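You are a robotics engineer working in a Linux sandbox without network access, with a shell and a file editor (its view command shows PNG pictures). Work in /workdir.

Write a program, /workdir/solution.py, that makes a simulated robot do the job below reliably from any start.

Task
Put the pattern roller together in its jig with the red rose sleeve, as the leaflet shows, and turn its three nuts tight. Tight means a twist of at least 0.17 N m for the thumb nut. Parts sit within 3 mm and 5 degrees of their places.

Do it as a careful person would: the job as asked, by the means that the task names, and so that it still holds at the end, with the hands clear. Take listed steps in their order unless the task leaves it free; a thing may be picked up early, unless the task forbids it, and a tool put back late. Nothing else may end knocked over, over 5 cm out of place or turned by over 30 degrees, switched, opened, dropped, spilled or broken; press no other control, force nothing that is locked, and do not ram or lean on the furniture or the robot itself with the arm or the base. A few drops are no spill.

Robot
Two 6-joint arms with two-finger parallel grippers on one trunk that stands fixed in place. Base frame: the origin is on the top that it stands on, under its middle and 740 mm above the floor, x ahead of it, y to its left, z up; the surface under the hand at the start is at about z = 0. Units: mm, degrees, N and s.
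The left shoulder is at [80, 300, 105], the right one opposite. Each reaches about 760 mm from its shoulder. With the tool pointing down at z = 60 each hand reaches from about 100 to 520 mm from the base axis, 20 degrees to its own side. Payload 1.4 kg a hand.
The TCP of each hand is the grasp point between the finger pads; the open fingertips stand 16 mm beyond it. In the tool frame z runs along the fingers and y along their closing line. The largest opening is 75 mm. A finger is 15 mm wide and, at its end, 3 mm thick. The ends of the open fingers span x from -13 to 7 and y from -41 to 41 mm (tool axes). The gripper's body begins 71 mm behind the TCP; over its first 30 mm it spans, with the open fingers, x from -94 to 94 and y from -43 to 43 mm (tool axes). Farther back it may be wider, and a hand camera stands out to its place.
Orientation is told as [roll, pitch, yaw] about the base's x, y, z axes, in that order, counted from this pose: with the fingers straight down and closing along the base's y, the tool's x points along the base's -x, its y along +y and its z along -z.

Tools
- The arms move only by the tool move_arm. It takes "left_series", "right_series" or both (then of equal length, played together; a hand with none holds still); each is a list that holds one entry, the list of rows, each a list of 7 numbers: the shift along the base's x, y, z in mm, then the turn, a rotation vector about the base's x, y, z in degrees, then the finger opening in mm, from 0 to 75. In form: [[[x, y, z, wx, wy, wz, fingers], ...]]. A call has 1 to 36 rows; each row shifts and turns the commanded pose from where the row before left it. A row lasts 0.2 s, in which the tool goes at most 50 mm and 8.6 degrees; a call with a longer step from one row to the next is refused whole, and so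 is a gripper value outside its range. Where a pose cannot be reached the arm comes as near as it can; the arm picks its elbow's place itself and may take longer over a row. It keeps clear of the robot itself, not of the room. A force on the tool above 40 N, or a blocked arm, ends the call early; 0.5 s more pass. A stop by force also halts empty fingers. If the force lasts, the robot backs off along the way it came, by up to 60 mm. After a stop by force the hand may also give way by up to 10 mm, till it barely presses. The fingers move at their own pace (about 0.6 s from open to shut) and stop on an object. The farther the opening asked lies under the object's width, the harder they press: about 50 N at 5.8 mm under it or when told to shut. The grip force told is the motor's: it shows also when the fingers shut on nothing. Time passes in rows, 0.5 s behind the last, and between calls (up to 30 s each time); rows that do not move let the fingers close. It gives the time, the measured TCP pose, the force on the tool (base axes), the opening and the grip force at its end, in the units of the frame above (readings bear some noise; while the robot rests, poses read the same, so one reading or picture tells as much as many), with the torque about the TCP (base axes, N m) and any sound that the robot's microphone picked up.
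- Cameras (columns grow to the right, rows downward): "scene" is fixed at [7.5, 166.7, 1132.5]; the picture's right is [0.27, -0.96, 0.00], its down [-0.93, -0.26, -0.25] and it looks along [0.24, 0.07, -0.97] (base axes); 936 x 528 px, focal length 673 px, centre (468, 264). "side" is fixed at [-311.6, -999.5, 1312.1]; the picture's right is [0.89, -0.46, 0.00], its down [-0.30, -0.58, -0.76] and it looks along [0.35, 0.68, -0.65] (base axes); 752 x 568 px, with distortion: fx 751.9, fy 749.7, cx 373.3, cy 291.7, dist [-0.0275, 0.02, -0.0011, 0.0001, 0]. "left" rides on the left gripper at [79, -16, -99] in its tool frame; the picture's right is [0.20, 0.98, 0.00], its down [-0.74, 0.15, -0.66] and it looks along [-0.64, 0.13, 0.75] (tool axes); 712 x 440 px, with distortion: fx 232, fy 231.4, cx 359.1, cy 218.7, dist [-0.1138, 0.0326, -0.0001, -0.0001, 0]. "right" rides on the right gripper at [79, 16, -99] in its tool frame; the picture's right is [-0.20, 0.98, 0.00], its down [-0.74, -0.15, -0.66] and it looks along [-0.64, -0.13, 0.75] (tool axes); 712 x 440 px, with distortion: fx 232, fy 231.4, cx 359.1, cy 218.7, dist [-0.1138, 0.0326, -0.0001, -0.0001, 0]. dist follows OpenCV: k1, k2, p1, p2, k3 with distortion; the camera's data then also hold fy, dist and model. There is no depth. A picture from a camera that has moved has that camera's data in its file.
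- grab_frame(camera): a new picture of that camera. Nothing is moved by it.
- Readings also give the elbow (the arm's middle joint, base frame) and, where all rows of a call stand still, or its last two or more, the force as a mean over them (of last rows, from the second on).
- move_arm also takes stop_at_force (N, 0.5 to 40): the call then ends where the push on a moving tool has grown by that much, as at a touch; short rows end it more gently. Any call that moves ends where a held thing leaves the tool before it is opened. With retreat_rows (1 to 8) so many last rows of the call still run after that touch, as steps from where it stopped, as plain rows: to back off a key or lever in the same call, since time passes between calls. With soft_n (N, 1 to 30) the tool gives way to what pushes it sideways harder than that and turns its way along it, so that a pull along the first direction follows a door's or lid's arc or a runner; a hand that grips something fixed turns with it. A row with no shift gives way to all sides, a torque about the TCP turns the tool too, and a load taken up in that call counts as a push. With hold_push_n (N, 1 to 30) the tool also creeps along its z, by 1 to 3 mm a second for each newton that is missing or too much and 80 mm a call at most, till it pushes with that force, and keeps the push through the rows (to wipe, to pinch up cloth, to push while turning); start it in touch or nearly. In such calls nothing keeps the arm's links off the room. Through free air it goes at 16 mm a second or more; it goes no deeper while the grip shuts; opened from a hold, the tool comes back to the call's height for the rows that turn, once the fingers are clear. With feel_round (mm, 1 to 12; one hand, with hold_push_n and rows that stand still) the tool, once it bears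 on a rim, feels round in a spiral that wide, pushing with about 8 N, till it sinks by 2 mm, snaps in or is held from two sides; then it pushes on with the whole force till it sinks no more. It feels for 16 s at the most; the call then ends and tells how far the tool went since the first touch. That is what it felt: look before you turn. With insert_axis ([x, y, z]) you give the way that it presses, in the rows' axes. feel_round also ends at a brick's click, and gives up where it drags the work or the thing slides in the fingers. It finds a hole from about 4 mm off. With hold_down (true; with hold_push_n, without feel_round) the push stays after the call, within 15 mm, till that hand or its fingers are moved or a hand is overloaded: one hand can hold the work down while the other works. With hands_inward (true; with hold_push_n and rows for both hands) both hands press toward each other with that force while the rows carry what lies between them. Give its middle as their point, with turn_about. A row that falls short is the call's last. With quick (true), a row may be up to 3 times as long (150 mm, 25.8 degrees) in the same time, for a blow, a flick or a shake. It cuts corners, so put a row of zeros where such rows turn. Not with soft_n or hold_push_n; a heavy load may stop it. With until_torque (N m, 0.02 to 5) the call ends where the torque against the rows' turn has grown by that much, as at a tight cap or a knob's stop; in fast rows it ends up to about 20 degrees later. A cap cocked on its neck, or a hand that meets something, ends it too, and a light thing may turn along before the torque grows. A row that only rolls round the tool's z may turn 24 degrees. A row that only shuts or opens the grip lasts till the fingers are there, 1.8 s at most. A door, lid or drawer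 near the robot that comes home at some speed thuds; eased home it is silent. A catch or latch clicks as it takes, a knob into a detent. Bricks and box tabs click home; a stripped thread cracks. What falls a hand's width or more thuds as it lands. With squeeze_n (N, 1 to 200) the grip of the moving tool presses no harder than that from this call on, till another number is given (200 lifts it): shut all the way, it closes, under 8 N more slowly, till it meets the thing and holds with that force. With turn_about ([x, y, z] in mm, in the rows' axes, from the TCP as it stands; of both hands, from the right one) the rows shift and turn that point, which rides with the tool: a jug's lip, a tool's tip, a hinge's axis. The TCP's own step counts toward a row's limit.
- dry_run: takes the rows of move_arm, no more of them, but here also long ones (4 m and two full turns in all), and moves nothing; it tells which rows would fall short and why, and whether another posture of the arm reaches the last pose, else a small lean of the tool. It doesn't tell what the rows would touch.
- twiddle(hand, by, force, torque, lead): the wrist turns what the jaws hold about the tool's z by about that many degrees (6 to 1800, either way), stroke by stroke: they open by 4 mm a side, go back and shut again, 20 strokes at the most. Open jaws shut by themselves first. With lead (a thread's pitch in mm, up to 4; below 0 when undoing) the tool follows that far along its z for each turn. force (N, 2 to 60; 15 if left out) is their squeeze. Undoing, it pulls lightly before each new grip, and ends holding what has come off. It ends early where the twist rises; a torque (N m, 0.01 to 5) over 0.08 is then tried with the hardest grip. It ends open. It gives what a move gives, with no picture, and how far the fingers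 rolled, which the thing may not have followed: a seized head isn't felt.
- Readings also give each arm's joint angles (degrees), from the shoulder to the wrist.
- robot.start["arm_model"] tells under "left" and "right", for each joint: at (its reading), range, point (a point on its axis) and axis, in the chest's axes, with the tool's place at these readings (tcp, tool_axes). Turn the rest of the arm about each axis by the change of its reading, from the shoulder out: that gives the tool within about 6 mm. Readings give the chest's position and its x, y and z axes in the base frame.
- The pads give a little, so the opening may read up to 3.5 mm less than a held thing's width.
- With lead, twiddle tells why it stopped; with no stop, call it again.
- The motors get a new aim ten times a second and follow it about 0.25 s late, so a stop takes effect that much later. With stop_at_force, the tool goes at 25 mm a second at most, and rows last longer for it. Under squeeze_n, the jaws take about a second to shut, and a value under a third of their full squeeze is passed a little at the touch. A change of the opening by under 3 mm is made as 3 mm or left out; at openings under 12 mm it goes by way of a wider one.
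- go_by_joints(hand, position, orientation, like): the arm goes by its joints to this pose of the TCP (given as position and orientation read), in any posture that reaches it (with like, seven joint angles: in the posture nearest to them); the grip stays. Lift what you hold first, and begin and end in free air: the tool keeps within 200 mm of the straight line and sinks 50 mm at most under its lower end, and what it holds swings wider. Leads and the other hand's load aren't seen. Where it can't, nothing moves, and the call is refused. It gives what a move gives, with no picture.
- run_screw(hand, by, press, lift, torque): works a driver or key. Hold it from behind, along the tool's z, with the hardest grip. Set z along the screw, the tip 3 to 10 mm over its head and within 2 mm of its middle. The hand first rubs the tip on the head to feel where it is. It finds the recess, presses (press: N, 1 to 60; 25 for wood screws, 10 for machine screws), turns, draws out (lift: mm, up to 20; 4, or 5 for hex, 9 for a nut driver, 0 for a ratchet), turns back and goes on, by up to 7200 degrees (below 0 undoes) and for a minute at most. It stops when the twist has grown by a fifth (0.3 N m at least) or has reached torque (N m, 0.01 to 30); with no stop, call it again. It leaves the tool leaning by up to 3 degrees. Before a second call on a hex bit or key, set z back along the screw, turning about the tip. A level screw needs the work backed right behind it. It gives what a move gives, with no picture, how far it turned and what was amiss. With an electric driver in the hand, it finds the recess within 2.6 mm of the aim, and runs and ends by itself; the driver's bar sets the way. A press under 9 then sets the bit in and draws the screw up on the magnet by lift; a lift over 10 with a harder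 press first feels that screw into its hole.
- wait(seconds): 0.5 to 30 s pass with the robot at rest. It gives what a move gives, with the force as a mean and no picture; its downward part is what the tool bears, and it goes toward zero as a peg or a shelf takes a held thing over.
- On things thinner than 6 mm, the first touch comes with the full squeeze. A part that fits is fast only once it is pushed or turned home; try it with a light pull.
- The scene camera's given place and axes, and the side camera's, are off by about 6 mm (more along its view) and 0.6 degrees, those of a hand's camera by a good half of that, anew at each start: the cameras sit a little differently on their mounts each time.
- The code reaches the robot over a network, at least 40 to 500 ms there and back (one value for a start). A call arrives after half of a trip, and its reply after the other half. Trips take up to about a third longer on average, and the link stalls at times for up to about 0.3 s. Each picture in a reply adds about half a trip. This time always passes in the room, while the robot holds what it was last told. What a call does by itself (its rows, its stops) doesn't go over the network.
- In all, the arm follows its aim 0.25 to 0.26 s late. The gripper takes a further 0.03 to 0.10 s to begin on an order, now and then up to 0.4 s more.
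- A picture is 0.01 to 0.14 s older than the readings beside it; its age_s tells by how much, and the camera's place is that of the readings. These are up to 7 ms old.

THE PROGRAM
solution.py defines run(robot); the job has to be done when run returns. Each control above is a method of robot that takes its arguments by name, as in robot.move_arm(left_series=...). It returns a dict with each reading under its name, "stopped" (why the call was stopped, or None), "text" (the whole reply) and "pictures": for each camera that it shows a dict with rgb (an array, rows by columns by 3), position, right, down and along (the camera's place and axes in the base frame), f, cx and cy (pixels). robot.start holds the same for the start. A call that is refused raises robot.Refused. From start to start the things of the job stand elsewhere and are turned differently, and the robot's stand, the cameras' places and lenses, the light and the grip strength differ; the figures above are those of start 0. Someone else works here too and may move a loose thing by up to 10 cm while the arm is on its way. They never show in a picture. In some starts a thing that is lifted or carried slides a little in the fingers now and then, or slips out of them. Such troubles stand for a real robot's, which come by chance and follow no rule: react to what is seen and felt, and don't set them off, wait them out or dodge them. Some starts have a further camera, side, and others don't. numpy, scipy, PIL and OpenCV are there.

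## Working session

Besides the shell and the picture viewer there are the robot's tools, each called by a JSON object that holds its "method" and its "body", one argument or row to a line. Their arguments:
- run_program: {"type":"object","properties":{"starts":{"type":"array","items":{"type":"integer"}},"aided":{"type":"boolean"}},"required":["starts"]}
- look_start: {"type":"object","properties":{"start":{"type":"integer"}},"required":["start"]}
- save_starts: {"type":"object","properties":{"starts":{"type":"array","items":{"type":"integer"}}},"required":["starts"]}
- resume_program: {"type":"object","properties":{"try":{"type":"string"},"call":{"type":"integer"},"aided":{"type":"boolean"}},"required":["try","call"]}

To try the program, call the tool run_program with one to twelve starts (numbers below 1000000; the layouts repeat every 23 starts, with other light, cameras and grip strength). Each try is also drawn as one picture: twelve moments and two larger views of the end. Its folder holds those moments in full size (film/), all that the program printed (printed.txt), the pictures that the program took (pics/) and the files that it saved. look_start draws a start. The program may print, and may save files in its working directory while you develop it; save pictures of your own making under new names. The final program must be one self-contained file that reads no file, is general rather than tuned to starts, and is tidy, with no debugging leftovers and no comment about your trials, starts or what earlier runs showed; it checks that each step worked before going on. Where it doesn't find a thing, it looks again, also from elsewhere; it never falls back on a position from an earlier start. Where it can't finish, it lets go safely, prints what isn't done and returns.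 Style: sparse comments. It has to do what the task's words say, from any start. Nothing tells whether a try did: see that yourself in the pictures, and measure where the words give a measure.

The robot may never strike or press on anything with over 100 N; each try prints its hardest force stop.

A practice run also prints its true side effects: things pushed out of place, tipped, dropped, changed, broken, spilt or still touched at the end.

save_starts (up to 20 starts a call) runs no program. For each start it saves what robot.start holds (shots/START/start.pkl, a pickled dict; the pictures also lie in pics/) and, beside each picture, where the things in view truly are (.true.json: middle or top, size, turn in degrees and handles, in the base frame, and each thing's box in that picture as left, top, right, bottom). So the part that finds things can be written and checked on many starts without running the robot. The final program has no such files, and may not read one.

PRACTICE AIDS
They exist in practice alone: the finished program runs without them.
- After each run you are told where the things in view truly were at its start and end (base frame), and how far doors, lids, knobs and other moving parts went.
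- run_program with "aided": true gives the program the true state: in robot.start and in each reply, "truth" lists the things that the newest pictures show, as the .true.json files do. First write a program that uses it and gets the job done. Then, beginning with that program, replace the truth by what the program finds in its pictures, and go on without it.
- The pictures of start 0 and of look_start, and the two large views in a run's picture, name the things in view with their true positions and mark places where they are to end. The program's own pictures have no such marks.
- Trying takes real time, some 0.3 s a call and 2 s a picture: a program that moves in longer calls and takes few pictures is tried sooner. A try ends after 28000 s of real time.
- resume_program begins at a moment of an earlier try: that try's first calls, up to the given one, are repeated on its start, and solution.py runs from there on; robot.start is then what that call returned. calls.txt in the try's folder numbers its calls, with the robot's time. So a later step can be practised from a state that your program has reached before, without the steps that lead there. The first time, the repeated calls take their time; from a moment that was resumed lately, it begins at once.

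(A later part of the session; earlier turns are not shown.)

```bash
cd /workdir; cat src/e_find.py src/f_arm.py src/f_scout.py
```

```text
# ---------------------------------------------------------------- finding things

CELL = 2.
WORK_AREA = (-330, 194), (-400, 390)


def grid(xs, ys, cell=CELL):
    X, Y = np.meshgrid(np.arange(*xs, cell), np.arange(*ys, cell))
    return np.stack([X, Y, 0 * X], -1)


def peaks(score, count):
    tops = np.argwhere(score == cv2.dilate(score, np.ones((11, 11), np.uint8)))
    return [tuple(cell) for cell in tops[np.argsort(-score[tuple(tops.T)])[:count]]]


def outside(kind, angle):
    """A square of cells that tell how far they lie outside a part that is stretched out at this angle."""
    length = 2 * PLATE_SIZE[1] if kind is PLATE else kind.height
    half = (length / 2 + 18) // CELL * CELL
    along, across, _ = (grid((-half, half + 1), (-half, half + 1)) @ rot("z", angle)).transpose(2, 0, 1)
    radii, heights = np.transpose(kind.profile or [(kind.width / 2, 0)])
    return np.maximum(np.abs(along) - length / 2, np.abs(across) - np.interp(along + length / 2, heights, radii))


def rim_match(edges, beyond, blur):
    """How well edges, given as doubled angles, follow a shape's rim if it is laid on each cell."""
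    down, across = np.gradient(beyond)
    rim = np.exp(-.5 * (beyond / blur) ** 2)
    kernel = rim / rim.sum() * np.exp(2j * np.arctan2(down, across))
    return cv2.filter2D(edges.real, -1, kernel.real) + cv2.filter2D(edges.imag, -1, kernel.imag)


def locate_camera(view, span):
    """Puts the view's camera where the jig says it is."""
    aim_at_jig(view, span)
    for reaches in ((8, 5, 3, 2, 2), (4, 3, 2, 2)):
        found = fit([view], jig_outline, nudge, [8, 8, 8, 3, 3, 3], reaches)
        view.camera = inverse(found.pose) @ view.camera
    return found


def find_jig(view):
    """Where the jig stands in the frame that the view's camera is told in, if the view shows it."""
    points, given = grid((100, 560), (-50, 700)) + BED * UP, view.camera
    pixels = view.project(points)
    colours = sample(view.image, pixels)
    green = np.clip((colours[..., 1] - colours[..., 0]) / (colours.mean(-1) + 20), 0, .2) * view.shows(pixels)
    beyond = outside(PLATE, 90)
    inner, outer = beyond < 0, (beyond > 2) & (beyond < 14)
    share, place = .65, None
    for cell in peaks(cv2.filter2D(green, -1, inner / inner.sum() - outer / outer.sum()), 4):
        view.camera = shift(*BED * UP - points[cell]) @ given
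        found = locate_camera(view, 6)
        say(' jig', points[cell], found.count, round(found.share, 2), given[:3, 3] - view.camera[:3, 3])  #D
        if found.share > share and found.count > 200:
            share, place = found.share, (given[:3, 3] - view.camera[:3, 3]) * [1, 1, 0]
    return place


def hue(logs):
    return logs[..., [0, 2]] - logs[..., 1:2]


def refit(thing, view, hidden, reach=6.):
    """Fits a part that rests on something anew, near where it is thought to be."""
    outline, T = outline_of(thing.kind), thing.pose
    offsets = sorted(product(np.arange(-reach, reach + .1, 1.5), repeat=2), key=norm)
    T = likeliest(view, outline, [shift(x, y) @ T for x, y in offsets], hidden)
    middle = apply(T, [0, 0, thing.kind.height / 2])
    tipped, across = abs(T[2, 2]) < .98, unit(np.cross(UP, T[:3, 2]))
    play = [3, 3, 1, 4 if tipped or thing.kind is PLATE else .01, 2 if tipped else .01]
    return fit([view], outline, lambda x: shift(*x[:3]) @ about(middle, UP * x[3] + across * x[4]) @ T,
               play, (4, 3, 2, 2), [hidden])


def floor_at(x, y):
    return BOARD if abs(x) < BOARD_SIZE[0] and abs(y) < BOARD_SIZE[1] else 0.


def refit_any_way(nut, view, hidden):
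    """A nut that fell may have come to rest any way up, or leaning on something."""
    found = refit(nut, view, hidden)
    x, y, _ = Thing(NUT, found.pose).middle
    poses = [shift(x, y, floor_at(x, y)) @ spin(yaw) @ resting(NUT, tip) for tip in (0, 40, 90, 125, 150, 180)
             for yaw in range(0, 360, 30 if tip % 180 else 360)]
    fits = [refit(Thing(NUT, T), view, hidden, 4.5) for T in poses if T[:3, 2] @ found.pose[:3, 2] < .95]
    other = max(fits, key=lambda other: other.share)
    say('  anyway', round(found.share, 2), round(lean(found.pose)), round(other.share, 2), round(lean(other.pose)))  #D
    return other if other.share > found.share + .08 else found


class Survey:
    """Finds loose parts in views from many sides, by laying the pictures onto level planes."""

    def __init__(self, views, earlier):
        self.views, self.earlier = views, earlier
        self.things = [thing for thing in earlier if thing.mounted]
        self.points, self.planes = grid(*WORK_AREA), {}

    def plane(self, height):
        """Mean colour (as logarithms) and mean edge direction (as a doubled angle) at this height."""
        if height not in self.planes:
            points, colour, edges, total = self.points + height * UP, 0, 0, 1e-3
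            for view in self.views:
                clear = view.shows(view.project(points), view.cover([thing.points for thing in self.things], 1))
                weight = cv2.erode((view.quality(points) * clear).astype(np.float32), None)
                logs = np.log(sample(view.image, view.project(points)) + 10)
                tensor = ((cv2.Sobel(logs, -1, 1, 0) + 1j * cv2.Sobel(logs, -1, 0, 1)) ** 2).sum(-1)
                edges += weight * tensor / (np.abs(tensor) + .5)
                colour += weight[..., None] * logs
                total += weight
            colour = colour / total[..., None]
            colour[total < .1] = np.median(colour[total > .1], 0)
            self.planes[height] = colour, edges / (total + .3)
        return self.planes[height]

    def standing(self, kind):
        """A standing part shows as two circles at the height of its top."""
        edges, radii = self.plane(kind.height)[1], norm(grid((-30, 31), (-30, 31)))
        score = sum(rim_match(edges, radii - radius, 1.3) for radius in (kind.profile[-1][0], kind.bore)) / 2
        return [Thing(kind, shift(*self.points[cell])) for cell in peaks(score, 8) if score[cell] > .25]

    def stretched(self, kind, T, count):
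        """A part that lies with its length along x at pose T shows by its outline and colour."""
        colour, edges = self.plane(round(T[2, 3] + 7 if kind is PLATE else kind.width / 2))
        angles = np.arange(0, 180 if kind.reversible or kind is PLATE else 360, 5)
        unlike = np.clip(norm((hue(colour) - kind.hue) * [1, .55]) - .1, 0, .3).astype(np.float32)
        scores = []
        for beyond in (outside(kind, angle) for angle in angles):
            inner = (beyond < -2) / (beyond < -2).sum()
            scores.append(rim_match(edges, beyond, 1.8) - 1.5 * cv2.filter2D(unlike, -1, inner))
        return [Thing(kind, pose(rot("z", angles[np.argmax([score[cell] for score in scores])]), self.points[cell]) @ T)
                for cell in peaks(np.max(scores, 0), count)]

    def plausible(self, thing):
        """Has it the right colour, and room to be there?"""
        taken = [other.points for other in self.things if other.points[:, 2].min() < thing.points[:, 2].max()]
        inner = thing.middle + .6 * (thing.points - thing.middle)
        if any(norm(inner[:, None, :2] - points[:, :2]).min() < 6 for points in taken):
            return False
        if distances(packed(FURNITURE), thing.middle[None])[0] < 3:
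            return False
        colours = [sample(view.image, pixels[view.shows(pixels)]) for view in self.nearest(thing, 6)
                   for pixels in [view.project(inner)] if view.shows(pixels).any()]
        if not colours:
            return False
        off = (np.median(hue(np.log(np.vstack(colours) + 10)), 0) - thing.kind.hue) * [1, .55]
        say('   hue', thing.kind.name, thing.middle, off.round(2).tolist())  #D
        return norm(off) < {CORE: .16, HANDLE: .19, NUT: .4}.get(thing.kind, .3)

    def nearest(self, thing, count):
        views = [view for view in self.views if view.quality(thing.middle) > .05]
        return sorted(views, key=lambda view: -view.quality(thing.middle))[:count]

    def rated(self, thing):
        """The part as fitted in the best views of it, and how much of its outline they show."""
        fits = [refit(thing, view, view.mask(thing, self.things), 3) for view in self.nearest(thing, 5)]
        fits = sorted(fits, key=lambda found: -found.share * min(found.count, 50))[:max(2, len(fits) - 2)]
        if not fits:
            return thing, 0
        say('   rated', thing.kind.name, thing.middle, round(lean(thing.pose)), np.array([f.share for f in fits]), [f.count for f in fits])  #D
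        return Thing(thing.kind, fits[0].pose), np.mean([found.share for found in fits])

    def likeliest(self, things):
        rated = [self.rated(thing) for thing in things if self.plausible(thing)]
        thing, share = max(rated, key=lambda pair: pair[1], default=(None, 0))
        return thing if thing and share > (.75 if thing.kind is NUT else .58) else None

    def find_plate(self):
        plate = self.likeliest(thing for height in (REST_HEIGHT, 0)
                               for thing in self.stretched(PLATE, pose(rot("z", 90), height * UP), 3))
        if plate:
            holes = apply(plate.pose, [[0, RODS[1], PLATE.height], [0, -RODS[1], PLATE.height]])
            light = sum(np.log(sample(view.image, pixels)[:, 1] + 10) * view.shows(pixels).all()
                        for view in self.nearest(plate, 6) for pixels in [view.project(holes)])
            say('   holes', light)  #D
            plate.pose = plate.pose @ spin(180 * (light[0] > light[1]))
        return plate

    def find_standing(self, kind):
        if kind is PLATE:
            return self.find_plate()
        return self.likeliest(self.standing(kind) + [thing for thing in self.earlier if thing.kind is kind
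                                                     and not thing.mounted and thing.points[:, 2].min() < BED])

    def find_fallen(self, kind):
        """From afar, a fallen nut is no more than a yellow spot; it counts as upright till it is seen close."""
        if kind is not NUT:
            return None if kind is PLATE else self.likeliest(self.stretched(kind, resting(kind, 90), 8))
        radii = norm(grid((-24, 25), (-24, 25)))
        inner, outer = radii < 9, np.abs(radii - 20) < 4
        low, high = (cv2.filter2D(hue(self.plane(floor + 9)[0])[..., 1], -1, outer / outer.sum() - inner / inner.sum())
                     for floor in (0, BOARD))
        score = np.where((np.abs(self.points[..., :2]) < BOARD_SIZE).all(-1), high, low)
        spots = [self.points[cell][:2] for cell in peaks(score, 16) if score[cell] > .2]
        say('   spots', [(self.points[c][:2], score[c].round(2)) for c in peaks(score, 16)])  #D
        return next(filter(self.plausible, (Thing(NUT, shift(*spot, floor_at(*spot))) for spot in spots)), None)

    def find(self, kinds):
        """Adds one thing for each of the kinds; gives back the kinds that it didn't find."""
        for search in (self.find_standing, self.find_fallen):
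            missing, self.planes = [], {}
            for kind in kinds:
                thing = search(kind)
                self.things += [thing] if thing else []
                missing += [] if thing else [kind]
            kinds = missing
        return kinds

# ---------------------------------------------------------------- moving the arm

def read_pose(reply):
    R = Rotation.from_euler("xyz", reply["left_orientation"], degrees=True).as_matrix()
    return pose(R @ DOWN, reply["left_position"])


class Arm:
    """The left arm, moved by true poses."""

    def __init__(self, robot, model):
        self.robot, self.model = robot, model
        self.reply, self.reading = robot.start, read_pose(robot.start)
        self.opening, self.verdicts = 75., {}
        self.camera_offset = robot.start["pictures"]["left"]["position"] - (self.reading @ MOUNT)[:3, 3]

    @property
    def q(self):
        return solve_chain(self.reading)

    @property
    def pose(self):
        return self.model.tool(self.q)

    @property
    def width(self):
        return self.reply["left_grip_width"]

    def play(self, steps, **options):
        """Runs the steps; tells why they were stopped, if they were."""
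        rows = [[*map(float, x), float(self.opening)] for x in steps]
        for k in range(0, len(rows), 36):
            try:
                self.reply = self.robot.move_arm(left_series=[rows[k:k + 36]], **options)
            except self.robot.Refused as refusal:
                raise Trouble(f"a move was refused: {refusal}") from None
            self.reading = read_pose(self.reply)
            if self.reply["stopped"]:
                status('    stop', self)  #D
                break
        return self.reply["stopped"]

    def steps(self, curve, pace, turn=7.):
        """Cuts a curve of joint vectors, given over 0 to 1, into rows."""
        count = 1
        for _ in range(20):
            joints = [curve(k) for k in np.linspace(0, 1, count + 1)]
            if min(map(leeway, joints[1:])) < 0:
                raise Trouble("a pose is out of the arm's reach")
            poses = [chain(q)[0] for q in joints]
            rows = np.array([step(a, b) for a, b in zip(poses, poses[1:])])
            excess = max(norm(rows[:, :3]).max() / pace, norm(rows[:, 3:]).max() / turn)
            if excess <= 1:
                return list(rows)
            count = min(max(count + 1, int(count * excess)), 400)
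        raise Trouble("the arm would have to jump")

    def reaches(self, T):
        """Close to its own body, asks the robot whether the arm can go a little beyond this pose."""
        q = self.model.joints(shift(*3 * unit((self.model.shoulder - T[:3, 3]) * [1, 1, 0])) @ T)
        if q is None or own_gap(q) > 10:
            return True
        key = tuple(q.round())
        if key not in self.verdicts:
            poses = [chain(joints)[0] for joints in np.linspace(self.q, q, 10)]
            rows = [[*map(float, step(a, b)), 40.] for a, b in zip(poses, poses[1:])]
            self.verdicts[key] = f" {len(rows)} (" not in self.robot.dry_run(left_series=[rows])["text"]
        return self.verdicts[key]

    def glide(self, goal, pace=15., **options):
        """Goes in a straight line."""
        start, whole = self.pose, step(self.pose, goal)
        return self.play(self.steps(lambda k: self.model.joints(stepped(start, k * whole)), pace), **options)

    def settle(self, goal, within=.3):
        """Takes out what the soft joints leave of a move."""
        for _ in range(4):
            miss = step(self.pose, goal)
            if max(norm(miss[:3]), norm(miss[3:])) < within or self.glide(goal):
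                break

    def probe(self, goal, pace, force):
        """Goes down till something is in the way; tells by how much it stopped short."""
        short = np.inf
        for _ in range(4):
            if not self.glide(goal, pace, stop_at_force=force):
                return 0.
            before, short = short, self.pose[2, 3] - goal[2, 3]
            if short < 2 or short > before - 1:
                break
        return short

    def lift(self, height):
        T = raised(self.pose, height)
        self.glide(self.model.within_reach(T, T[:3, 3]) @ T, 8)

    def swing(self, route):
        """Goes through some joint vectors."""
        rows = []
        for a, b in zip([self.q, *route], route):
            rows += self.steps(lambda k: a + k * (b - a), 24.) + [np.zeros(6)]
        if self.play(rows):
            raise Trouble("the arm was stopped on its way")

    def travel(self, space, goal):
        if leeway(goal) < 0:
            raise Trouble("a pose is out of the arm's reach")
        self.swing(space.route(self.q, goal))

    def fingers(self, opening, **options):
        self.opening = opening
        self.play([np.zeros(6)] * 2, **options)

    def look(self):
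        picture = self.robot.grab_frame(camera="left")["pictures"]["left"]
        self.reading = shift(*-self.camera_offset) @ given_pose(picture) @ inverse(MOUNT)
        T = self.pose
        view = View(picture, T @ self.model.mount)
        body = np.array(list(product((-94, 8), (-60, 60), (-62, -95))))
        fingers = [finger(round(self.width), side) for side in (1, -1)]
        view.hidden = view.cover([apply(T, points) for points in [body, *fingers]], 5)
        return view


# ---------------------------------------------------------------- looking round

class Scout:
    """Finds the jig, learns the arm's errors from it, and surveys the table."""

    def __init__(self, robot):
        self.model = ArmModel(np.eye(4))
        self.arm = Arm(robot, self.model)
        self.things, self.rest = [], []
        self.lens, self.lookouts = None, []
        self.chance = np.random.default_rng(1)

    def orient(self):
        arm, model = self.arm, self.model
        x, y, z = arm.pose[:3, 3]
        arm.glide(tool_pose([x, y, max(z, 150)], bearing(-arm.pose[:, 0]), 6))
        arm.glide(tool_pose([x, y, 235], bearing([x, y] - SHOULDER[:2]), 27))
        for heading, reach in ((5, 200), (-20, 200), (30, 200), (5, 260), (45, 230)):
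            arm.swing([model.joints(tool_pose(SHOULDER + rot("z", heading) @ [reach, 0, 125], heading, 18))])
            self.lens = arm.look()
            place = find_jig(self.lens)
            if place is not None:
                model.given_frame = shift(*-place)
                model.set(model.x)
                return
        raise Trouble("can't find the jig")

    def overhead(self):
        return Space(self.model, [leaflet(self.things)], 75, floor=TIPS)

    def find_lookouts(self):
        """Postures high over all the parts, from which the hand's camera looks at the table."""
        above = self.overhead()
        postures = self.chance.uniform([-95, -25, 60, 62, 60, -112], [80, 30, 115, 86, 120, 112], (5000, 6))
        self.lookouts = np.array([q for q in postures if above.clearance(q) > 25])

    def sees(self, q, points):
        self.lens.camera = self.model.tool(q) @ self.model.mount
        return self.lens.quality(points)

    def tour(self, postures, span=0):
        """Takes a picture from each posture; with a span, each one also teaches the arm's model."""
        views, postures = [], list(postures)
        while postures:
            q = postures.pop(int(norm((np.array(postures) - self.arm.q) * SWAY).argmin()))
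            self.arm.travel(self.overhead(), q)
            views.append(self.arm.look())
            if span:
                found = locate_camera(views[-1], span if len(self.model.sightings) < 3 else 3)
                say('cal', found.count, round(found.share, 2), step(np.eye(4), self.arm.pose @ self.model.mount @ inverse(views[-1].camera)))  #D
                if found.share > .6 and found.count > 150:
                    self.model.learn(self.arm.q, views[-1].camera, found.information)
                else:
                    views.pop()
        return views

    def calibrate(self):
        self.find_lookouts()
        marks = np.array([*product((-50, 50), (-115, 115), [BED]), *product([0], RODS, [TIPS])])
        postures = np.array([q for q in self.lookouts if self.sees(q, marks).min() > .05])
        if len(postures) < 10:
            raise Trouble("can't get the jig into view")
        views, chosen = [], [norm((postures - self.arm.q) * SWAY).argmin()]
        for count in (9, 4, 4):
            for _ in range(count):
                chosen.append(norm((postures[:, None] - postures[chosen]) * SWAY).min(1).argmax())
            views += self.tour(postures[chosen[-count - (not views):]], 8)
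            if len(views) >= 8:
                say('views', len(self.lookouts), len(postures), self.model.x)  #D
                return views
        raise Trouble("can't make out the jig")

    def look_round(self, views):
        """Adds views till all of the work area is well seen from several sides."""
        points = np.vstack([grid(*WORK_AREA, 40).reshape(-1, 3) + z * UP for z in (0, 90)])
        points = points[distances(packed(robot_solids(self.model.frame)), points) > 30]
        seen = np.zeros(len(points)) + sum(view.quality(points) for view in views)
        postures, chosen = self.chance.permutation(self.lookouts)[:700], []
        quality = np.array([self.sees(q, points) for q in postures])
        for _ in range(8):
            gains = (np.exp(-seen) - np.exp(-seen - quality)).mean(1)
            if gains.max() < .012 and len(chosen) >= 4:
                break
            chosen.append(postures[gains.argmax()])
            seen += quality[gains.argmax()]
            quality[norm((postures - chosen[-1]) * SWAY) < 30] = 0
        return [*views, *self.tour(chosen)]

    def survey(self, views=(), hoped=None):
        """Finds all loose parts anew. A part that is hoped to be on the frame is looked for there first."""
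        for _ in range(2):
            views = self.look_round(views)
            survey, kinds = Survey(views, self.things), list(KIT)
            if hoped and survey.rated(hoped)[1] > .55:
                survey.things.append(hoped)
            for thing in survey.things:
                kinds.remove(thing.kind)
            if set(survey.find(kinds)) <= {SPARE}:
                break
        self.things = survey.things
        say('survey', len(views), *(f'{t.kind.name.split()[1][:2]}{t.middle.round()}/{lean(t.pose):.0f}' for t in self.things))  #D
        for thing in self.things:
            if thing.kind is PLATE and abs(thing.pose[2, 3] - REST_HEIGHT) < 6:
                self.rest = [solid(thing.pose @ shift(y=y), (30, 6), -REST_HEIGHT, 0) for y in (45, -45)]
```

```bash
cd /workdir; cat src/g_hand.py src/g_wind.py
```

```text
# ---------------------------------------------------------------- taking and setting parts

@dataclass
class Grip:
    """The tool's pose on a part. Some grips serve only to park it, tipped by an angle, for a better one."""
    pose: np.ndarray
    cost: float = 0.
    park: float = None


def grips(kind):
    """The arm lifts a tall part over the rods only with the fingers tilted outward."""
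    def at(z, tilt, back=0):
        return tool_pose([0, 0, z], 0, tilt) @ shift(z=-back)

    def by_corner(z, tilt):
        return shift(-np.sign(tilt)) @ at(z, tilt, 16) @ shift(.5 - 7.5 * np.sign(sin(2 * tilt)))

    if kind is PLATE:
        return ([Grip(shift(y=y) @ spin(side) @ at(z, tilt), (tilt + z) / 4) for y in (-15, -20, -25)
                 for z, tilt in ((6, 0), (10, 0), (8, 8), (18, 0), (18, 8)) for side in (90, -90)]
                + [Grip(shift(y=y) @ spin(side) @ at(z, tilt), 14 + abs(y) / 10, 0) for y in (0, -30, 30, -60, 60)
                   for z, tilt in ((18, 0), (20, 25), (20, -25)) for side in (90, -90)])
    if kind is NUT:
        tilts = (-45, -37, -30, -22, -12, 20, 28, 35, 45)
        centred = ([Grip(at(19, tilt), tilt / 3) for tilt in (0, 6, 12)]
                   + [Grip(at(10.5, tilt, 10), 9 + abs(tilt) / 15, 0) for tilt in tilts])
        return ([Grip(shift(x) @ grip.pose, grip.cost + abs(x) / 2, grip.park)
                 for grip in centred for x in (0, 3.5, -3.5)]
                + [Grip(shift(-5.5 * np.sign(tilt)) @ at(12, tilt, 11), 16, 0) for tilt in tilts]
                + [Grip(by_corner(2.5, tilt), 12, 0) for tilt in (45, 52, -45, -50)]
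                + [Grip(by_corner(12, tilt), 20, 90) for tilt in (-135, -140, 142, 146)]
                + [Grip(at(9, side * tilt, 11), 22, 90) for tilt in (70, 90, 110) for side in (1, -1)]
                + [Grip(at(-4, 180), 28, 180)]
                + [Grip(by_corner(12, side * tilt), 29, 180) for tilt in (165, 152, 140) for side in (1, -1)])
    heights = [kind.height - depth for depth in ((38, 22) if kind is HANDLE else (14, 6))]
    return ([Grip(at(z, tilt), (tilt - 20) / 8 + k) for k, z in enumerate(heights) for tilt in (20, 26, 32, 38)]
            + [Grip(at(heights[0], tilt), 10, 0) for tilt in (8, -5, -20, 46, 54)]
            + [Grip(at(kind.height - 6, tilt, back), 12 + back / 3, 0) for tilt in (8, 20) for back in (0, 6)]
            + [Grip(at(z, tilt, 6), 11 + z / 50, 0) for z in (58, 76) for tilt in (60, 50, -60)]
            + [Grip(at(58, tilt, 10), 15, 0) for tilt in (60, -60)]
            + [Grip(at(z, side * tilt, 9), 19 + abs(z - 50) / 10, 90) for z in (50, 35, 65, 20, 80)
               for tilt in (72, 90, 108, 125) for side in (1, -1)])


def turns(kind, pitch):
    """The turns that leave a part as it is."""
    flips = [np.eye(4)] + kind.reversible * [pose(DOWN, kind.height * UP)]
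    return [flip @ spin(angle) for flip in flips for angle in range(0, 1 if kind is PLATE else 360, pitch)]


def descents(poses, rise, slant=0.):
    """Tool poses from the work upward, for those poses at which the fingers point down and close level."""
    return [[shift(*z * (UP + slant * (T[2, 0] > .3) * (T[:3, 2] / T[2, 2] - UP))) @ T
             for z in np.linspace(0, rise(T), 4)] for T in poses if abs(T[2, 1]) < .08 and T[2, 2] < -.4]


def ways_to_take(thing, grip):
    top, small = thing.points[:, 2].max(), thing.kind is NUT
    return descents([thing.pose @ turn @ grip for turn in turns(thing.kind, 5 if small else 10)],
                    lambda T: top - T[2, 3] + 42, .8 * small)


def ways_to_seat(kind, grip, seat, over):
    return descents([seat @ turn @ grip for turn in turns(kind, 5)], lambda T: TIPS + over - seat[2, 3])


class Handler(Scout):
    """Picks parts up, keeps track of how they lie in the fingers, and lets them go."""

    def __init__(self, robot):
        super().__init__(robot)
        self.held, self.hold = None, None
        self.way_out, self.tried = None, []

    def space(self, opening=None, without=None):
        """With no opening given: for the hand as it is, with its load."""
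        others = [thing for thing in self.things if thing not in (self.held, without)]
        solids = [leaflet(self.things), *self.rest, *(s for thing in others for s in thing.solids())]
        if self.held and not opening:
            return Space(self.model, solids, self.arm.width, apply(self.hold, surface(self.held.kind)))
        return Space(self.model, solids, opening or self.arm.width)

    def go(self, T):
        self.arm.travel(self.space(), self.model.joints(T))
        self.arm.settle(T, .8)
        if norm(step(self.arm.pose, T)) > 6:
            raise Trouble("the arm stopped short")

    def best(self, space, paths, enough):
        """The path that is roomiest, least twisted and hasn't failed before, with its cost."""
        def awkward(T):
            q = self.model.joints(T)
            if leeway(q) < 1:
                return np.inf
            return abs(q[5]) / 80 + abs(q[4] - 90) / 40 + 3 * sum(norm(step(T, old)) < 12 for old in self.tried)

        choice = np.inf, None
        for cost, path in sorted(((awkward(path[0]), path) for path in paths), key=lambda pair: pair[0]):
            if cost >= choice[0]:
                break
            needed = max(.3, enough + cost - choice[0])
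            room = space.along(path, needed)
            cost += max(enough - room, 0) + 6 * max(3 - room, 0)
            if room > needed and cost < choice[0] and all(map(self.arm.reaches, path)):
                choice = cost, path
        return choice

    def ways_to_park(self, thing, grip, tip):
        """A nut may be let go a little short of the turn; it falls the rest of the way."""
        kind = thing.kind
        spots = grid((-220, 130), (-300, 330), 25).reshape(-1, 3)
        spots = spots[np.abs(norm((spots - self.model.shoulder)[:, :2]) - 320) < 85]
        spots = spots[np.argsort(-distances(self.space(75, thing).solids, spots + 10 * UP))[[0, 2, 5, 10, 20]]]
        angles = (tip, tip + 10) if kind is NUT and abs(grip[0, 2]) > .6 else (tip,)
        rests = [resting(kind, angle) @ spin(turn) for angle in angles for turn in (0, 180)[:1 + (angle > 0)]]
        top = apply(rests[0], surface(kind))[:, 2].max()
        return descents([shift(*spot) @ spin(yaw) @ rest @ grip for spot in spots for yaw in range(0, 360, 20)
                         for rest in rests], lambda T: top - T[2, 3] + 30)

    def plan(self, thing, seat=None):
        """The best grip, opening and way down that serve both to take the part and to seat or park it."""
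        kind, least, choice = thing.kind, np.inf, None
        putting = self.space(kind.width + 7, thing)
        for grip in sorted(grips(kind), key=lambda grip: grip.cost):
            if grip.cost > least - 1:
                break
            if thing.parked and grip.park is not None and grip.park > lean(thing.pose) - 45:
                continue
            for spare in (16, 8):
                cost, path = self.best(self.space(kind.width + spare), ways_to_take(thing, grip.pose), spare / 2 - .5)
                cost += grip.cost + (16 - spare) / 2
                if cost < least:
                    parking = seat is None or grip.park is not None
                    cost += self.best(putting, self.ways_to_park(thing, grip.pose, grip.park or 0) if parking
                                      else ways_to_seat(kind, grip.pose, seat, 10), 6)[0]
                if cost < least:
                    least, choice = cost, (grip, kind.width + spare, path)
        return least, choice

    def check(self, thing, view):
        """Is the part where it was, and are its tall neighbours? Tells where it is to the millimetre."""
        found = (refit_any_way if thing.kind is NUT else refit)(thing, view, view.mask(thing, self.things))
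        say('  check', found.count, found.total, round(found.share, 2), step(thing.pose, found.pose), self.true(thing))  #D
        if found.share < .6 - .05 * len(self.tried) or found.count < 16:
            raise Trouble(f"the {thing.kind.name} is not where it was")
        for other in self.things:
            if other is not thing and not other.mounted and other.middle[2] > 40 and len(self.tried) < 2 \
                    and norm(other.middle - thing.middle) < 180:
                seen = refit(other, view, view.mask(other, self.things))
                say('    next', other.kind.name, seen.count, seen.total)  #D
                if seen.total > 60 and seen.share < .3:
                    raise Trouble(f"the {other.kind.name} is not where it was")
        return found.pose

    def take(self, thing, grip, opening, path):
        """Takes the part, unless it turns out to lie another way than the grip was chosen for."""
        arm = self.arm
        say('take', thing.kind.name, thing.pose[:3, 3], 'grip', grip.pose[:3, 3], round(180 - lean(grip.pose)), grip.park, opening, self.model.joints(path[0]), '#', arm.robot.n, 't', arm.reply['time'])  #D
        self.tried.append(path[0])
        thing.pose = path[0] @ inverse(grip.pose)
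        arm.fingers(opening)
        self.go(path[-1])
        thing.pose = self.check(thing, arm.look())
        goal = thing.pose @ grip.pose
        if norm(step(path[0], goal)[3:]) > 14:
            return
        self.way_out = shift(*(path[-1] - path[0])[:3, 3]) @ goal
        arm.settle(self.way_out, .8)
        if arm.probe(goal, 8, 12) > 3:
            raise Trouble(f"the hand met something by the {thing.kind.name}")
        arm.settle(goal, .5)
        arm.fingers(0, squeeze_n=thing.kind.squeeze)
        self.held, self.hold = thing, inverse(arm.pose) @ thing.pose
        self.weigh_up()
        self.back_out()
        self.weigh_up()

    def back_out(self):
        way_out, self.way_out = self.way_out, None
        if way_out is not None:
            self.arm.glide(way_out, 8)

    def gripping(self, kind):
        return -8 < self.arm.width - kind.width < 3

    def weigh_up(self):
        """Measures how the part lies in the fingers, where it may have slid or swivelled; gives the view."""
        held, view, tool = self.held, self.arm.look(), self.arm.pose
        if not self.gripping(held.kind):
            raise Trouble(f"the {held.kind.name} is not in the fingers")
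        held.pose = tool @ self.hold
        outline, hidden = outline_of(held.kind), view.mask(held, self.things)
        slips = sorted(product(range(-10, 11, 2), [0], range(-10, 21, 2), [0], range(-20, 21, 4), [0.]), key=norm)
        slipped = likeliest(view, outline, [tool @ nudge(np.array(x)) @ self.hold for x in slips], hidden)
        fits = [fit([view], outline, lambda x: tool @ nudge(x) @ inverse(tool) @ T, [2, 1.5, 2, 1, 2, 1],
                    (6, 4, 3, 2, 2), [hidden]) for T in (held.pose, slipped)]
        found = fits[fits[1].share > fits[0].share + .08]
        say('  hold', found.count, np.array([f.share for f in fits]) * 100 // 1, step(self.hold, inverse(tool) @ found.pose), 'mid', apply(found.pose, [0, 0, held.kind.height / 2]), round(lean(found.pose), 1), 'w', self.arm.width, self.true(held))  #D
        if found.share > .45 and found.count > 12:
            held.pose, self.hold = found.pose, inverse(tool) @ found.pose
        return view

    def let_go(self):
        arm, thing = self.arm, self.held
        arm.fingers(min(thing.kind.width + 7, 75))
        self.held, self.way_out = None, None
        arm.lift(thing.points[:, 2].max() - arm.pose[2, 3] + 36)

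    def find_spot(self, tip, seat):
        """The tool's pose that parks the part where the next grip will be easy."""
        kind, options = self.held.kind, []
        paths = self.ways_to_park(self.held, inverse(self.hold), tip)
        for _ in range(25):
            cost, path = self.best(self.space(kind.width + 7), paths, 10)
            if path is None:
                break
            onward = self.plan(Thing(kind, settled(kind, path[0] @ self.hold, tip), parked=True), seat)[0]
            options.append((min(cost + onward, cost + 100), path[0]))
            if onward < (17 if kind is not NUT or not tip else 28):
                break
            paths = [other for other in paths if norm(step(other[0], path[0])) > 25]
        if not options:
            raise Trouble(f"no room to put the {kind.name} down")
        return min(options, key=lambda option: option[0])[1]

    def park(self, tip=0, seat=None):
        """Sets the part down on a free spot."""
        arm, thing = self.arm, self.held
        goal = self.find_spot(tip, seat)
        place = goal @ self.hold
        say(' park', place[:3, 3], tip, round(lean(place)), self.model.joints(goal))  #D
        self.go(raised(goal, 24))
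        self.weigh_up()
        self.way_out = raised(place, 24) @ inverse(self.hold)
        arm.settle(self.way_out, .5)
        arm.probe(raised(self.way_out, -26), 3, 5)
        thing.pose, thing.parked = settled(thing.kind, arm.pose @ self.hold, tip), True
        self.let_go()
        self.tried = []

    def plan_among(self, others, thing, seat):
        things, self.things = self.things, [thing, *others]
        plan = self.plan(thing, seat)
        self.things = things
        return plan

    def move_aside(self, thing, choice, seat=None):
        self.take(thing, *choice)
        if self.held:
            self.park(choice[0].park or 0, seat)

    def make_room(self, thing, seat):
        """Moves a neighbour aside that keeps the hand from this part."""
        others = sorted((other for other in self.things if other is not thing),
                        key=lambda other: norm(other.middle - thing.middle))
        near = [other for other in others[:4] if not other.mounted and other.kind not in (SPARE, PLATE)]
        for count in range(1, len(near) + 1):
            if self.plan_among([other for other in others if other not in near[:count]], thing, seat)[1]:
                choice = self.plan(near[count - 1])[1]
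                if choice:
                    return self.move_aside(near[count - 1], choice)
        raise Trouble(f"no way to grip the {thing.kind.name}")

    def fetch(self, kind, seat):
        """Takes a part of this kind in a grip that can seat it, parking it on the way if need be."""
        things = [thing for thing in self.things if thing.kind is kind and not thing.mounted]
        if not things:
            raise Trouble(f"can't find the {kind.name}")
        for _ in range(8):
            (_, choice), thing = min(((self.plan(thing, seat), thing) for thing in things), key=lambda pair: pair[0][0])
            if choice is None:
                self.make_room(thing, seat)
            elif choice[0].park is None:
                self.take(thing, *choice)
            else:
                self.move_aside(thing, choice, seat)
            if self.held:
                return
            things = [thing]
        raise Trouble(f"can't get a good grip on the {kind.name}")



# ---------------------------------------------------------------- turning a nut

NUT_PERCH, NUT_GRIP = 132.5, 148.
TIGHT = .23


class Winder:
    """Turns a nut about its stud, stroke by stroke. Headings count from straight out from the shoulder."""

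    def __init__(self, arm, space, seat):
        self.arm, self.model = arm, arm.model
        self.centre = np.r_[seat[:2, 3], seat[2, 3] + NUT_GRIP - PLATE_TOP]
        self.out, self.swing = bearing(self.centre - self.model.shoulder), np.eye(4)
        self.swing = max((self.model.within_reach(self.tool(heading, 2), self.centre - 10 * UP)
                          for heading in range(-110, 111, 55)), key=lean)
        self.first, self.last = (max(takewhile(lambda h: self.free(space, h), range(0, 130 * way, 2 * way)),
                                     key=abs, default=0) for way in (1, -1))
        say(' wind', self.first, self.last, round(lean(self.swing), 1))  #D
        if self.first - self.last < 90:
            raise Trouble("no room to turn the thumb nut")

    def tool(self, heading, rise=0.):
        return self.swing @ tool_pose(self.centre + rise * UP, self.out + heading, 0)

    def free(self, space, heading):
        q = self.model.joints(self.tool(heading))
        return space.clearance(q) > 1 and abs(q[5]) < HIGHEST[5] - 4

    def turn(self, goal, lead=0., rate=8.3, **options):
        """Turns the hand to this heading, sinking by the lead with each full turn."""
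        start = wrap(bearing(self.arm.pose[:, 1]) - 90 - self.out)
        off = step(self.tool(start), self.arm.pose)

        def curve(k):
            turned = k * (goal - start)
            return self.model.joints(stepped(self.tool(start + turned, lead * turned / 360), (1 - k) * off))

        return self.arm.play(self.arm.steps(curve, 20, rate), **options)

    def grip(self, heading, squeeze):
        self.arm.settle(self.tool(heading), .6)
        self.arm.fingers(0, squeeze_n=squeeze)
        if abs(self.arm.width - NUT.width + 1) > 3.5:
            raise Trouble("the thumb nut is not in the fingers")

    def twist(self, heading):
        self.turn(heading)
        return self.arm.reply["left_moment"][2]

    def pull_up(self):
        """Tightens by small steps with a hard grip. Tells whether the twist rose enough over the joints' drag."""
        start = (self.first + self.last) / 2 + 20
        self.turn(start + 12, rate=16, quick=True)
        self.arm.settle(self.tool(start + 12), .6)
        drags = [self.twist(start + k) for k in (9, 6, 3, 0)]
        self.arm.fingers(0, squeeze_n=200)
        twists = []
        for heading in start - 2.5 * np.arange(1, 13):
            twists.append(self.twist(heading) - np.mean(drags[1:]))
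            if len(twists) > 2 and np.mean(twists[-3:]) > TIGHT:
                break
        say('  pull', (np.array(drags) * 100).round(), (np.array(twists) * 100).round(), self.arm.reply['left_finger_force'], self.true())  #D
        held = abs(self.arm.width - NUT.width + 1) < 3.5
        self.arm.fingers(44)
        return held and np.mean(twists[-3:]) > TIGHT - .02

    def run_down(self):
        """The light grip slips before it can harm the thread."""
        if self.arm.probe(self.tool(0), 6, 12) > 3:
            raise Trouble("the hand met something by the thumb nut")
        turned, needed = 0, 360 * (NUT_PERCH - PLATE_TOP) / PITCH
        for _ in range(int(2 * needed / (self.first - self.last))):
            self.turn(self.first, rate=16, quick=True)
            self.grip(self.first, 18)
            stopped = self.turn(self.last, PITCH, until_torque=.12)
            turned += self.first - wrap(bearing(self.arm.pose[:, 1]) - 90 - self.out)
            say('  stroke', round(turned), bool(stopped), self.arm.reply['left_moment'][2], self.arm.reply['left_wrist_force'], self.arm.reply['left_finger_force'], self.true())  #D
            self.arm.fingers(44)
            if (stopped or turned > needed) and self.pull_up():
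                return
        raise Trouble("the thumb nut doesn't get tight")
```

```bash
cd /workdir; cat src/h_job.py; cat dev/proxy.py; cat dev/w1.py
```

```text
# ---------------------------------------------------------------- the assembly

# In the leaflet's order: each part, its seat, and the heights at which its bore has taken rod or core.
STEPS = ([(CORE, shift(0, RODS[0], BED), (123, 110)), (SLEEVE, shift(0, RODS[0], BED + FLANGE), (121, 108)),
          (FOAM, shift(0, RODS[1], BED), (123, 110)), (HANDLE, shift(0, RODS[2], BED), (123, 110)),
          (PLATE, shift(z=SHOULDERS), (131,))]
         + [(NUT, shift(0, y, NUT_PERCH), ()) for y in RODS])


class Job(Handler):

    def __init__(self, robot):
        super().__init__(robot)
        self.heading, self.setbacks = 0., 0
        self.undone = [f"{kind.name} on the frame" for kind, _, _ in STEPS] + ["thumb nut tight"] * len(RODS)

    def sight(self, view, seat):
        """Where the view shows a seat to be; the frame has play, and the arm's model its errors."""
        spot = np.r_[seat[:2, 3], TIPS]
        if any(thing.mounted and thing.kind is PLATE for thing in self.things):
            outline, spread = top_outline, [2, 2, 1.5, .5, .5, 1]
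            hidden = view.cover([thing.points for thing in self.things if thing.middle[2] > PLATE_TOP])
        else:
            outline, spread = jig_outline, [1.5, 1.5, .8, .25, .25, .5]
            hidden = view.cover([thing.points for thing in self.things])
        found = fit([view], outline, lambda x: shift(*spot) @ nudge(x) @ shift(*-spot), spread,
                    (7, 5, 3, 2, 2), [hidden])
        say('  frame', found.count, round(found.share, 2), step(shift(*spot), found.pose @ shift(*spot)))  #D
        if found.share < .5:
            return seat
        return shift(*apply(found.pose, spot) - spot) @ seat @ spin(bearing(found.pose[:, 0]))

    def aim(self, seat, height):
        """The tool's pose that holds the part upright over its seat, with its foot at this height."""
        foot = shift(seat[0, 3], seat[1, 3], height)
        turn = bearing(seat[:, 0]) if self.held.kind is PLATE else self.heading - bearing(inverse(self.hold)[:, 1])
        return foot @ spin(turn) @ inverse(self.hold)

    def line_up(self, seat):
        """Brings the part just over the rod's tip; tells where the seat is seen."""
        kind = self.held.kind
        path = self.best(self.space(kind.width + 7), ways_to_seat(kind, inverse(self.hold), seat, 5), 6)[1]
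        if path is None:
            raise Trouble(f"the {kind.name} can't be seated as it is held")
        self.heading = bearing(path[0][:, 1])
        say(' present', self.model.joints(path[-1]), round(self.space(kind.width + 7).along(path), 1), '#', self.arm.robot.n)  #D
        over = self.aim(seat, TIPS + 20)
        self.go(self.model.within_reach(over, (over @ self.hold)[:3, 3]) @ over)
        for _ in range(4):
            seen = self.sight(self.weigh_up(), seat)
            self.way_out = self.aim(seen, TIPS + 4)
            miss = step(self.arm.pose, self.way_out)
            self.arm.settle(self.way_out)
            if norm(miss[:3]) < 1.5 and norm(miss[3:]) < 1:
                break
        return seen

    def thread(self, seat, heights):
        """Lowers the part over its rod, feeling for the bore where it catches."""
        arm, held = self.arm, self.held
        for height in (*heights, seat[2, 3] - .5):
            for attempt in range(4):
                if attempt > 1:
                    arm.play([np.zeros(6)] * 3, hold_push_n=8, feel_round=1 + attempt, insert_axis=[0, 0, -1])
                    status('  feel', arm)  #D
                elif held.pose[2, 3] > height:
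                    arm.probe(self.aim(seat, height), 3, 7)
                self.weigh_up()
                if held.pose[2, 3] < height + 3.5:
                    break
            else:
                raise Trouble(f"the {held.kind.name} doesn't go down")
            if held.pose[2, 3] < SHOULDERS - 4:
                seat = shift(*held.pose[:2, 3], seat[2, 3])

    def perch(self, seat):
        """Lowers the nut onto its stud, trying round about till it drops over the tip."""
        offsets = [(0, 0)] + [(r * cos(a), r * sin(a)) for r in (1.4, 2.6) for a in range(0, 360, 60)]
        for x, y in offsets:
            self.arm.settle(self.aim(shift(x, y) @ seat, TIPS + 2.5))
            self.arm.probe(self.aim(shift(x, y) @ seat, seat[2, 3] - 2), 2, 5)
            say('  perch', (self.arm.pose @ self.hold)[:3, 3])  #D
            if (self.arm.pose @ self.hold)[2, 3] < seat[2, 3] + 3.5:
                self.weigh_up()
                if self.held.pose[2, 3] < seat[2, 3] + 3.5:
                    return
        raise Trouble("the thumb nut doesn't find its stud")

    def free_nuts(self):
        """Moves those nuts aside that the finished roller would hem in."""
        seat = STEPS[-1][1]
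        for nut in [thing for thing in self.things if thing.kind is NUT]:
            later = self.plan_among([Thing(kind, T) for kind, T, _ in STEPS if kind is not NUT], nut, seat)[0]
            now, choice = self.plan(nut) if later > 18 else (later, None)
            if now < later - 6:
                self.move_aside(nut, choice)

    def mount(self, part, heights):
        """The part tells which kind is to go where."""
        if part in self.things:
            return
        if not self.held:
            if part.kind is not NUT and self.setbacks < 3:
                self.free_nuts()
            self.fetch(part.kind, part.pose)
        seen, held = self.line_up(part.pose), self.held
        if part.kind is NUT:
            self.perch(seen)
        else:
            self.thread(seen, heights)
        self.let_go()
        view, held.pose = self.arm.look(), part.pose
        found = refit(held, view, view.mask(held, self.things), 3)
        say(' placed', found.count, found.total, round(found.share, 2), step(part.pose, found.pose), self.true(held), '#', self.arm.robot.n, 't', self.arm.reply['time'])  #D
        if found.share < .45 or norm(step(part.pose, found.pose)[:3]) > 5:
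            raise Trouble(f"the {part.kind.name} is not seen in its place")
        self.things[self.things.index(held)] = part

    def tighten(self, nut):
        arm, model = self.arm, self.model
        seat = shift(*nut.pose[:2, 3], PLATE_TOP)
        arm.fingers(44)
        over = tool_pose(apply(seat, [0, 0, 55]), bearing(seat[:3, 3] - model.shoulder), 0)
        self.go(model.within_reach(over, over[:3, 3]) @ over)
        winder = Winder(arm, self.space(44, nut), self.sight(arm.look(), seat))
        self.way_out = arm.pose
        winder.run_down()
        self.back_out()
        view, nut.pose = arm.look(), seat
        outline, hidden, seen = outline_of(NUT), view.mask(nut, self.things), self.sight(view, seat)
        T = likeliest(view, outline, [raised(seen, z) for z in np.arange(0, 8, .5)], hidden)
        say(' tight', T[2, 3] - seen[2, 3], self.true(nut), '#', arm.robot.n, 't', arm.reply['time'])  #D
        if T[2, 3] > seen[2, 3] + 2.5:
            raise Trouble("the thumb nut binds above the plate")

    def retire(self):
        """Takes the empty hand up and away."""
        nearest = self.lookouts[norm((self.lookouts - self.arm.q) * SWAY).argmin()]
        self.arm.travel(self.space(), nearest)

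    def recover(self, part):
        """Gets clear of what went wrong, and finds out how things stand."""
        if self.held and self.gripping(self.held.kind):
            self.back_out()
            self.weigh_up()
            if self.setbacks % 2 and self.held.kind is part.kind and lean(self.held.pose) < 45:
                return
            self.park()
        else:
            self.arm.fingers(min(max(self.arm.width + 8, self.arm.opening), 75))
            self.held = None
            self.back_out()
        self.retire()
        self.arm.fingers(75)
        self.survey(hoped=None if part in self.things else part)

    def persist(self, action, part, *details):
        self.tried = []
        for self.setbacks in range(8):
            try:
                if self.setbacks:
                    self.recover(part)
                action(part, *details)
                return
            except Trouble as trouble:
                last = trouble
                say('TROUBLE', trouble, '#', self.arm.robot.n, 't', self.arm.reply['time'], self.true(part))  #D
        raise last

    def assemble(self):
        self.orient()
        self.survey(self.calibrate())
        for kind, seat, heights in STEPS:
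            part = Thing(kind, seat, True)
            self.persist(self.mount, part, heights)
            self.undone.pop(0)
            self.mark()  #D
        for nut in [thing for thing in self.things if thing.kind is NUT]:
            self.persist(self.tighten, nut)
            self.undone.pop(0)
            self.mark()  #D

    def finish(self):
        """Puts down what the hand still holds, and takes the hand away."""
        if self.held and self.gripping(self.held.kind):
            self.back_out()
            self.park()
        self.held = None
        self.arm.fingers(min(max(self.arm.width + 8, self.arm.opening), 75))
        self.back_out()
        if len(self.lookouts):
            self.retire()


def run(robot):
    job = Job(robot)
    for stage in (job.assemble, job.finish):
        try:
            stage()
        except Trouble as trouble:
            print(f"Stopped: {trouble}.")
    print("Not done: " + ", ".join(job.undone) + "." if job.undone else "The roller is together and its nuts are tight.")
import pickle, time, os
np.set_printoptions(precision=1, suppress=True, linewidth=200)
LOG = []
T0 = time.time()
def say(*a):
    with open('out.txt', 'a') as f: print(*a, file=f)
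class Proxy:
    def __init__(s, robot):
        s.r = robot; s.start = robot.start; s.Refused = robot.Refused; s.n = 0; s.truth = robot.start.get('truth'); s.tag = ''
        LOG.append(dict(robot.start, call='start', n=0))
    def __getattr__(s, name):
        def call(**kw):
            o = getattr(s.r, name)(**kw); s.n += 1
            LOG.append(dict(o, call=name, kw=kw, n=s.n, tag=s.tag, real=time.time() - T0))
            if 'truth' in o: s.truth = o['truth']
            return o
        return call
def save(**state):
    pickle.dump(LOG, open('log.pkl', 'wb')); pickle.dump(state, open('state.pkl', 'wb'))
def extra(o): return [l for l in o['text'].split('\n') if not l.startswith(('left joints', 'left_', 'right_', 'chest', 'time'))]
def status(tag, arm):
    o = arm.reply
    say(tag, '#', arm.robot.n, 't', o['time'], 'real', round(time.time() - T0), 'p', arm.pose[:3, 3], 'F', o['left_wrist_force'], 'M', o['left_moment'], 'w', o['left_grip_width'], o['left_finger_force'], (o['stopped'] or '')[:75])

import signal, threading, faulthandler
class Overtime(BaseException): pass
def watchdog(seconds):
    def ring(*a): raise Overtime()
    try:
        signal.signal(signal.SIGALRM, ring); signal.alarm(seconds)
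    except Exception as e: say('no alarm', e)
    t = threading.Timer(seconds + 40, lambda: os._exit(3)); t.daemon = True; t.start()
LIMIT = 1000
DROP = [0]
_swing = Arm.swing
def swing(a, route):
    if not DROP[0]: return _swing(a, route)
    k, DROP[0] = DROP[0], 0; rows = []
    for p, q in zip([a.q, *route], route): rows += a.steps(lambda k: p + k * (q - p), 24.) + [np.zeros(6)]
    k = min(k, len(rows) - 3)
    a.reply = a.robot.move_arm(left_series=[[[*map(float, x), 0. if i < k else float(min(a.width + 14, 75))] for i, x in enumerate(rows[:k + 3])]])
    a.reading = read_pose(a.reply); a.fingers(0); status(' DROPPED', a)
    raise Trouble('dropped')
Arm.swing = swing
def assemble(s):
    s.orient(); s.survey(s.calibrate())
    rng = np.random.default_rng(int(abs(s.model.x[0]) * 1e5)); cyl = list(rng.permutation([CORE, SLEEVE, FOAM, HANDLE, PLATE]))
    for kind in (NUT, cyl[0], NUT, cyl[1], NUT):
        if time.time() - T0 > 620: break
        seat = [T for k, T, _ in STEPS if k is kind][0]; part = Thing(kind, seat, True); state = {}
        def action(part):
            if not state:
                if not s.held: s.fetch(kind, seat)
                state['others'] = [t.middle for t in s.things if t.kind is kind and t is not s.held]
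                DROP[0] = int(rng.integers(3, 7)); s.line_up(seat)
            if not s.held:
                others = [t for t in s.things if t.kind is kind and any(norm(t.middle - m) < 8 for m in state['others'])]
                for t in others: t.mounted = True
                try: s.fetch(kind, seat)
                finally:
                    for t in others: t.mounted = False
            say('REGAINED', kind.name, s.true(s.held), 'setbacks', s.setbacks); s.park(0, seat)
        def limited(part):
            if s.setbacks > 3: raise GiveUp()
            action(part)
        try: s.persist(limited, part)
        except GiveUp: say('LOST', kind.name); s.held = None
class GiveUp(Exception): pass
Job.assemble = assemble
def true(s, thing=None):
    name = thing.kind.name if thing else NUT.name; at = thing.middle if thing else s.centre
    r = [(np.array(t['centre']) - JIG[0], t['yaw'], t['tilt']) for t in s.arm.robot.truth or [] if t['name'] == name]
    if thing and thing.mounted and thing not in s.things: return ' '.join('T{} {:.0f} {:.0f}'.format(*x) for x in r)
    return 'T{} {:.0f} {:.0f}'.format(*min(r, key=lambda t: norm(t[0] - at))) if r else ''
Handler.true = true
```

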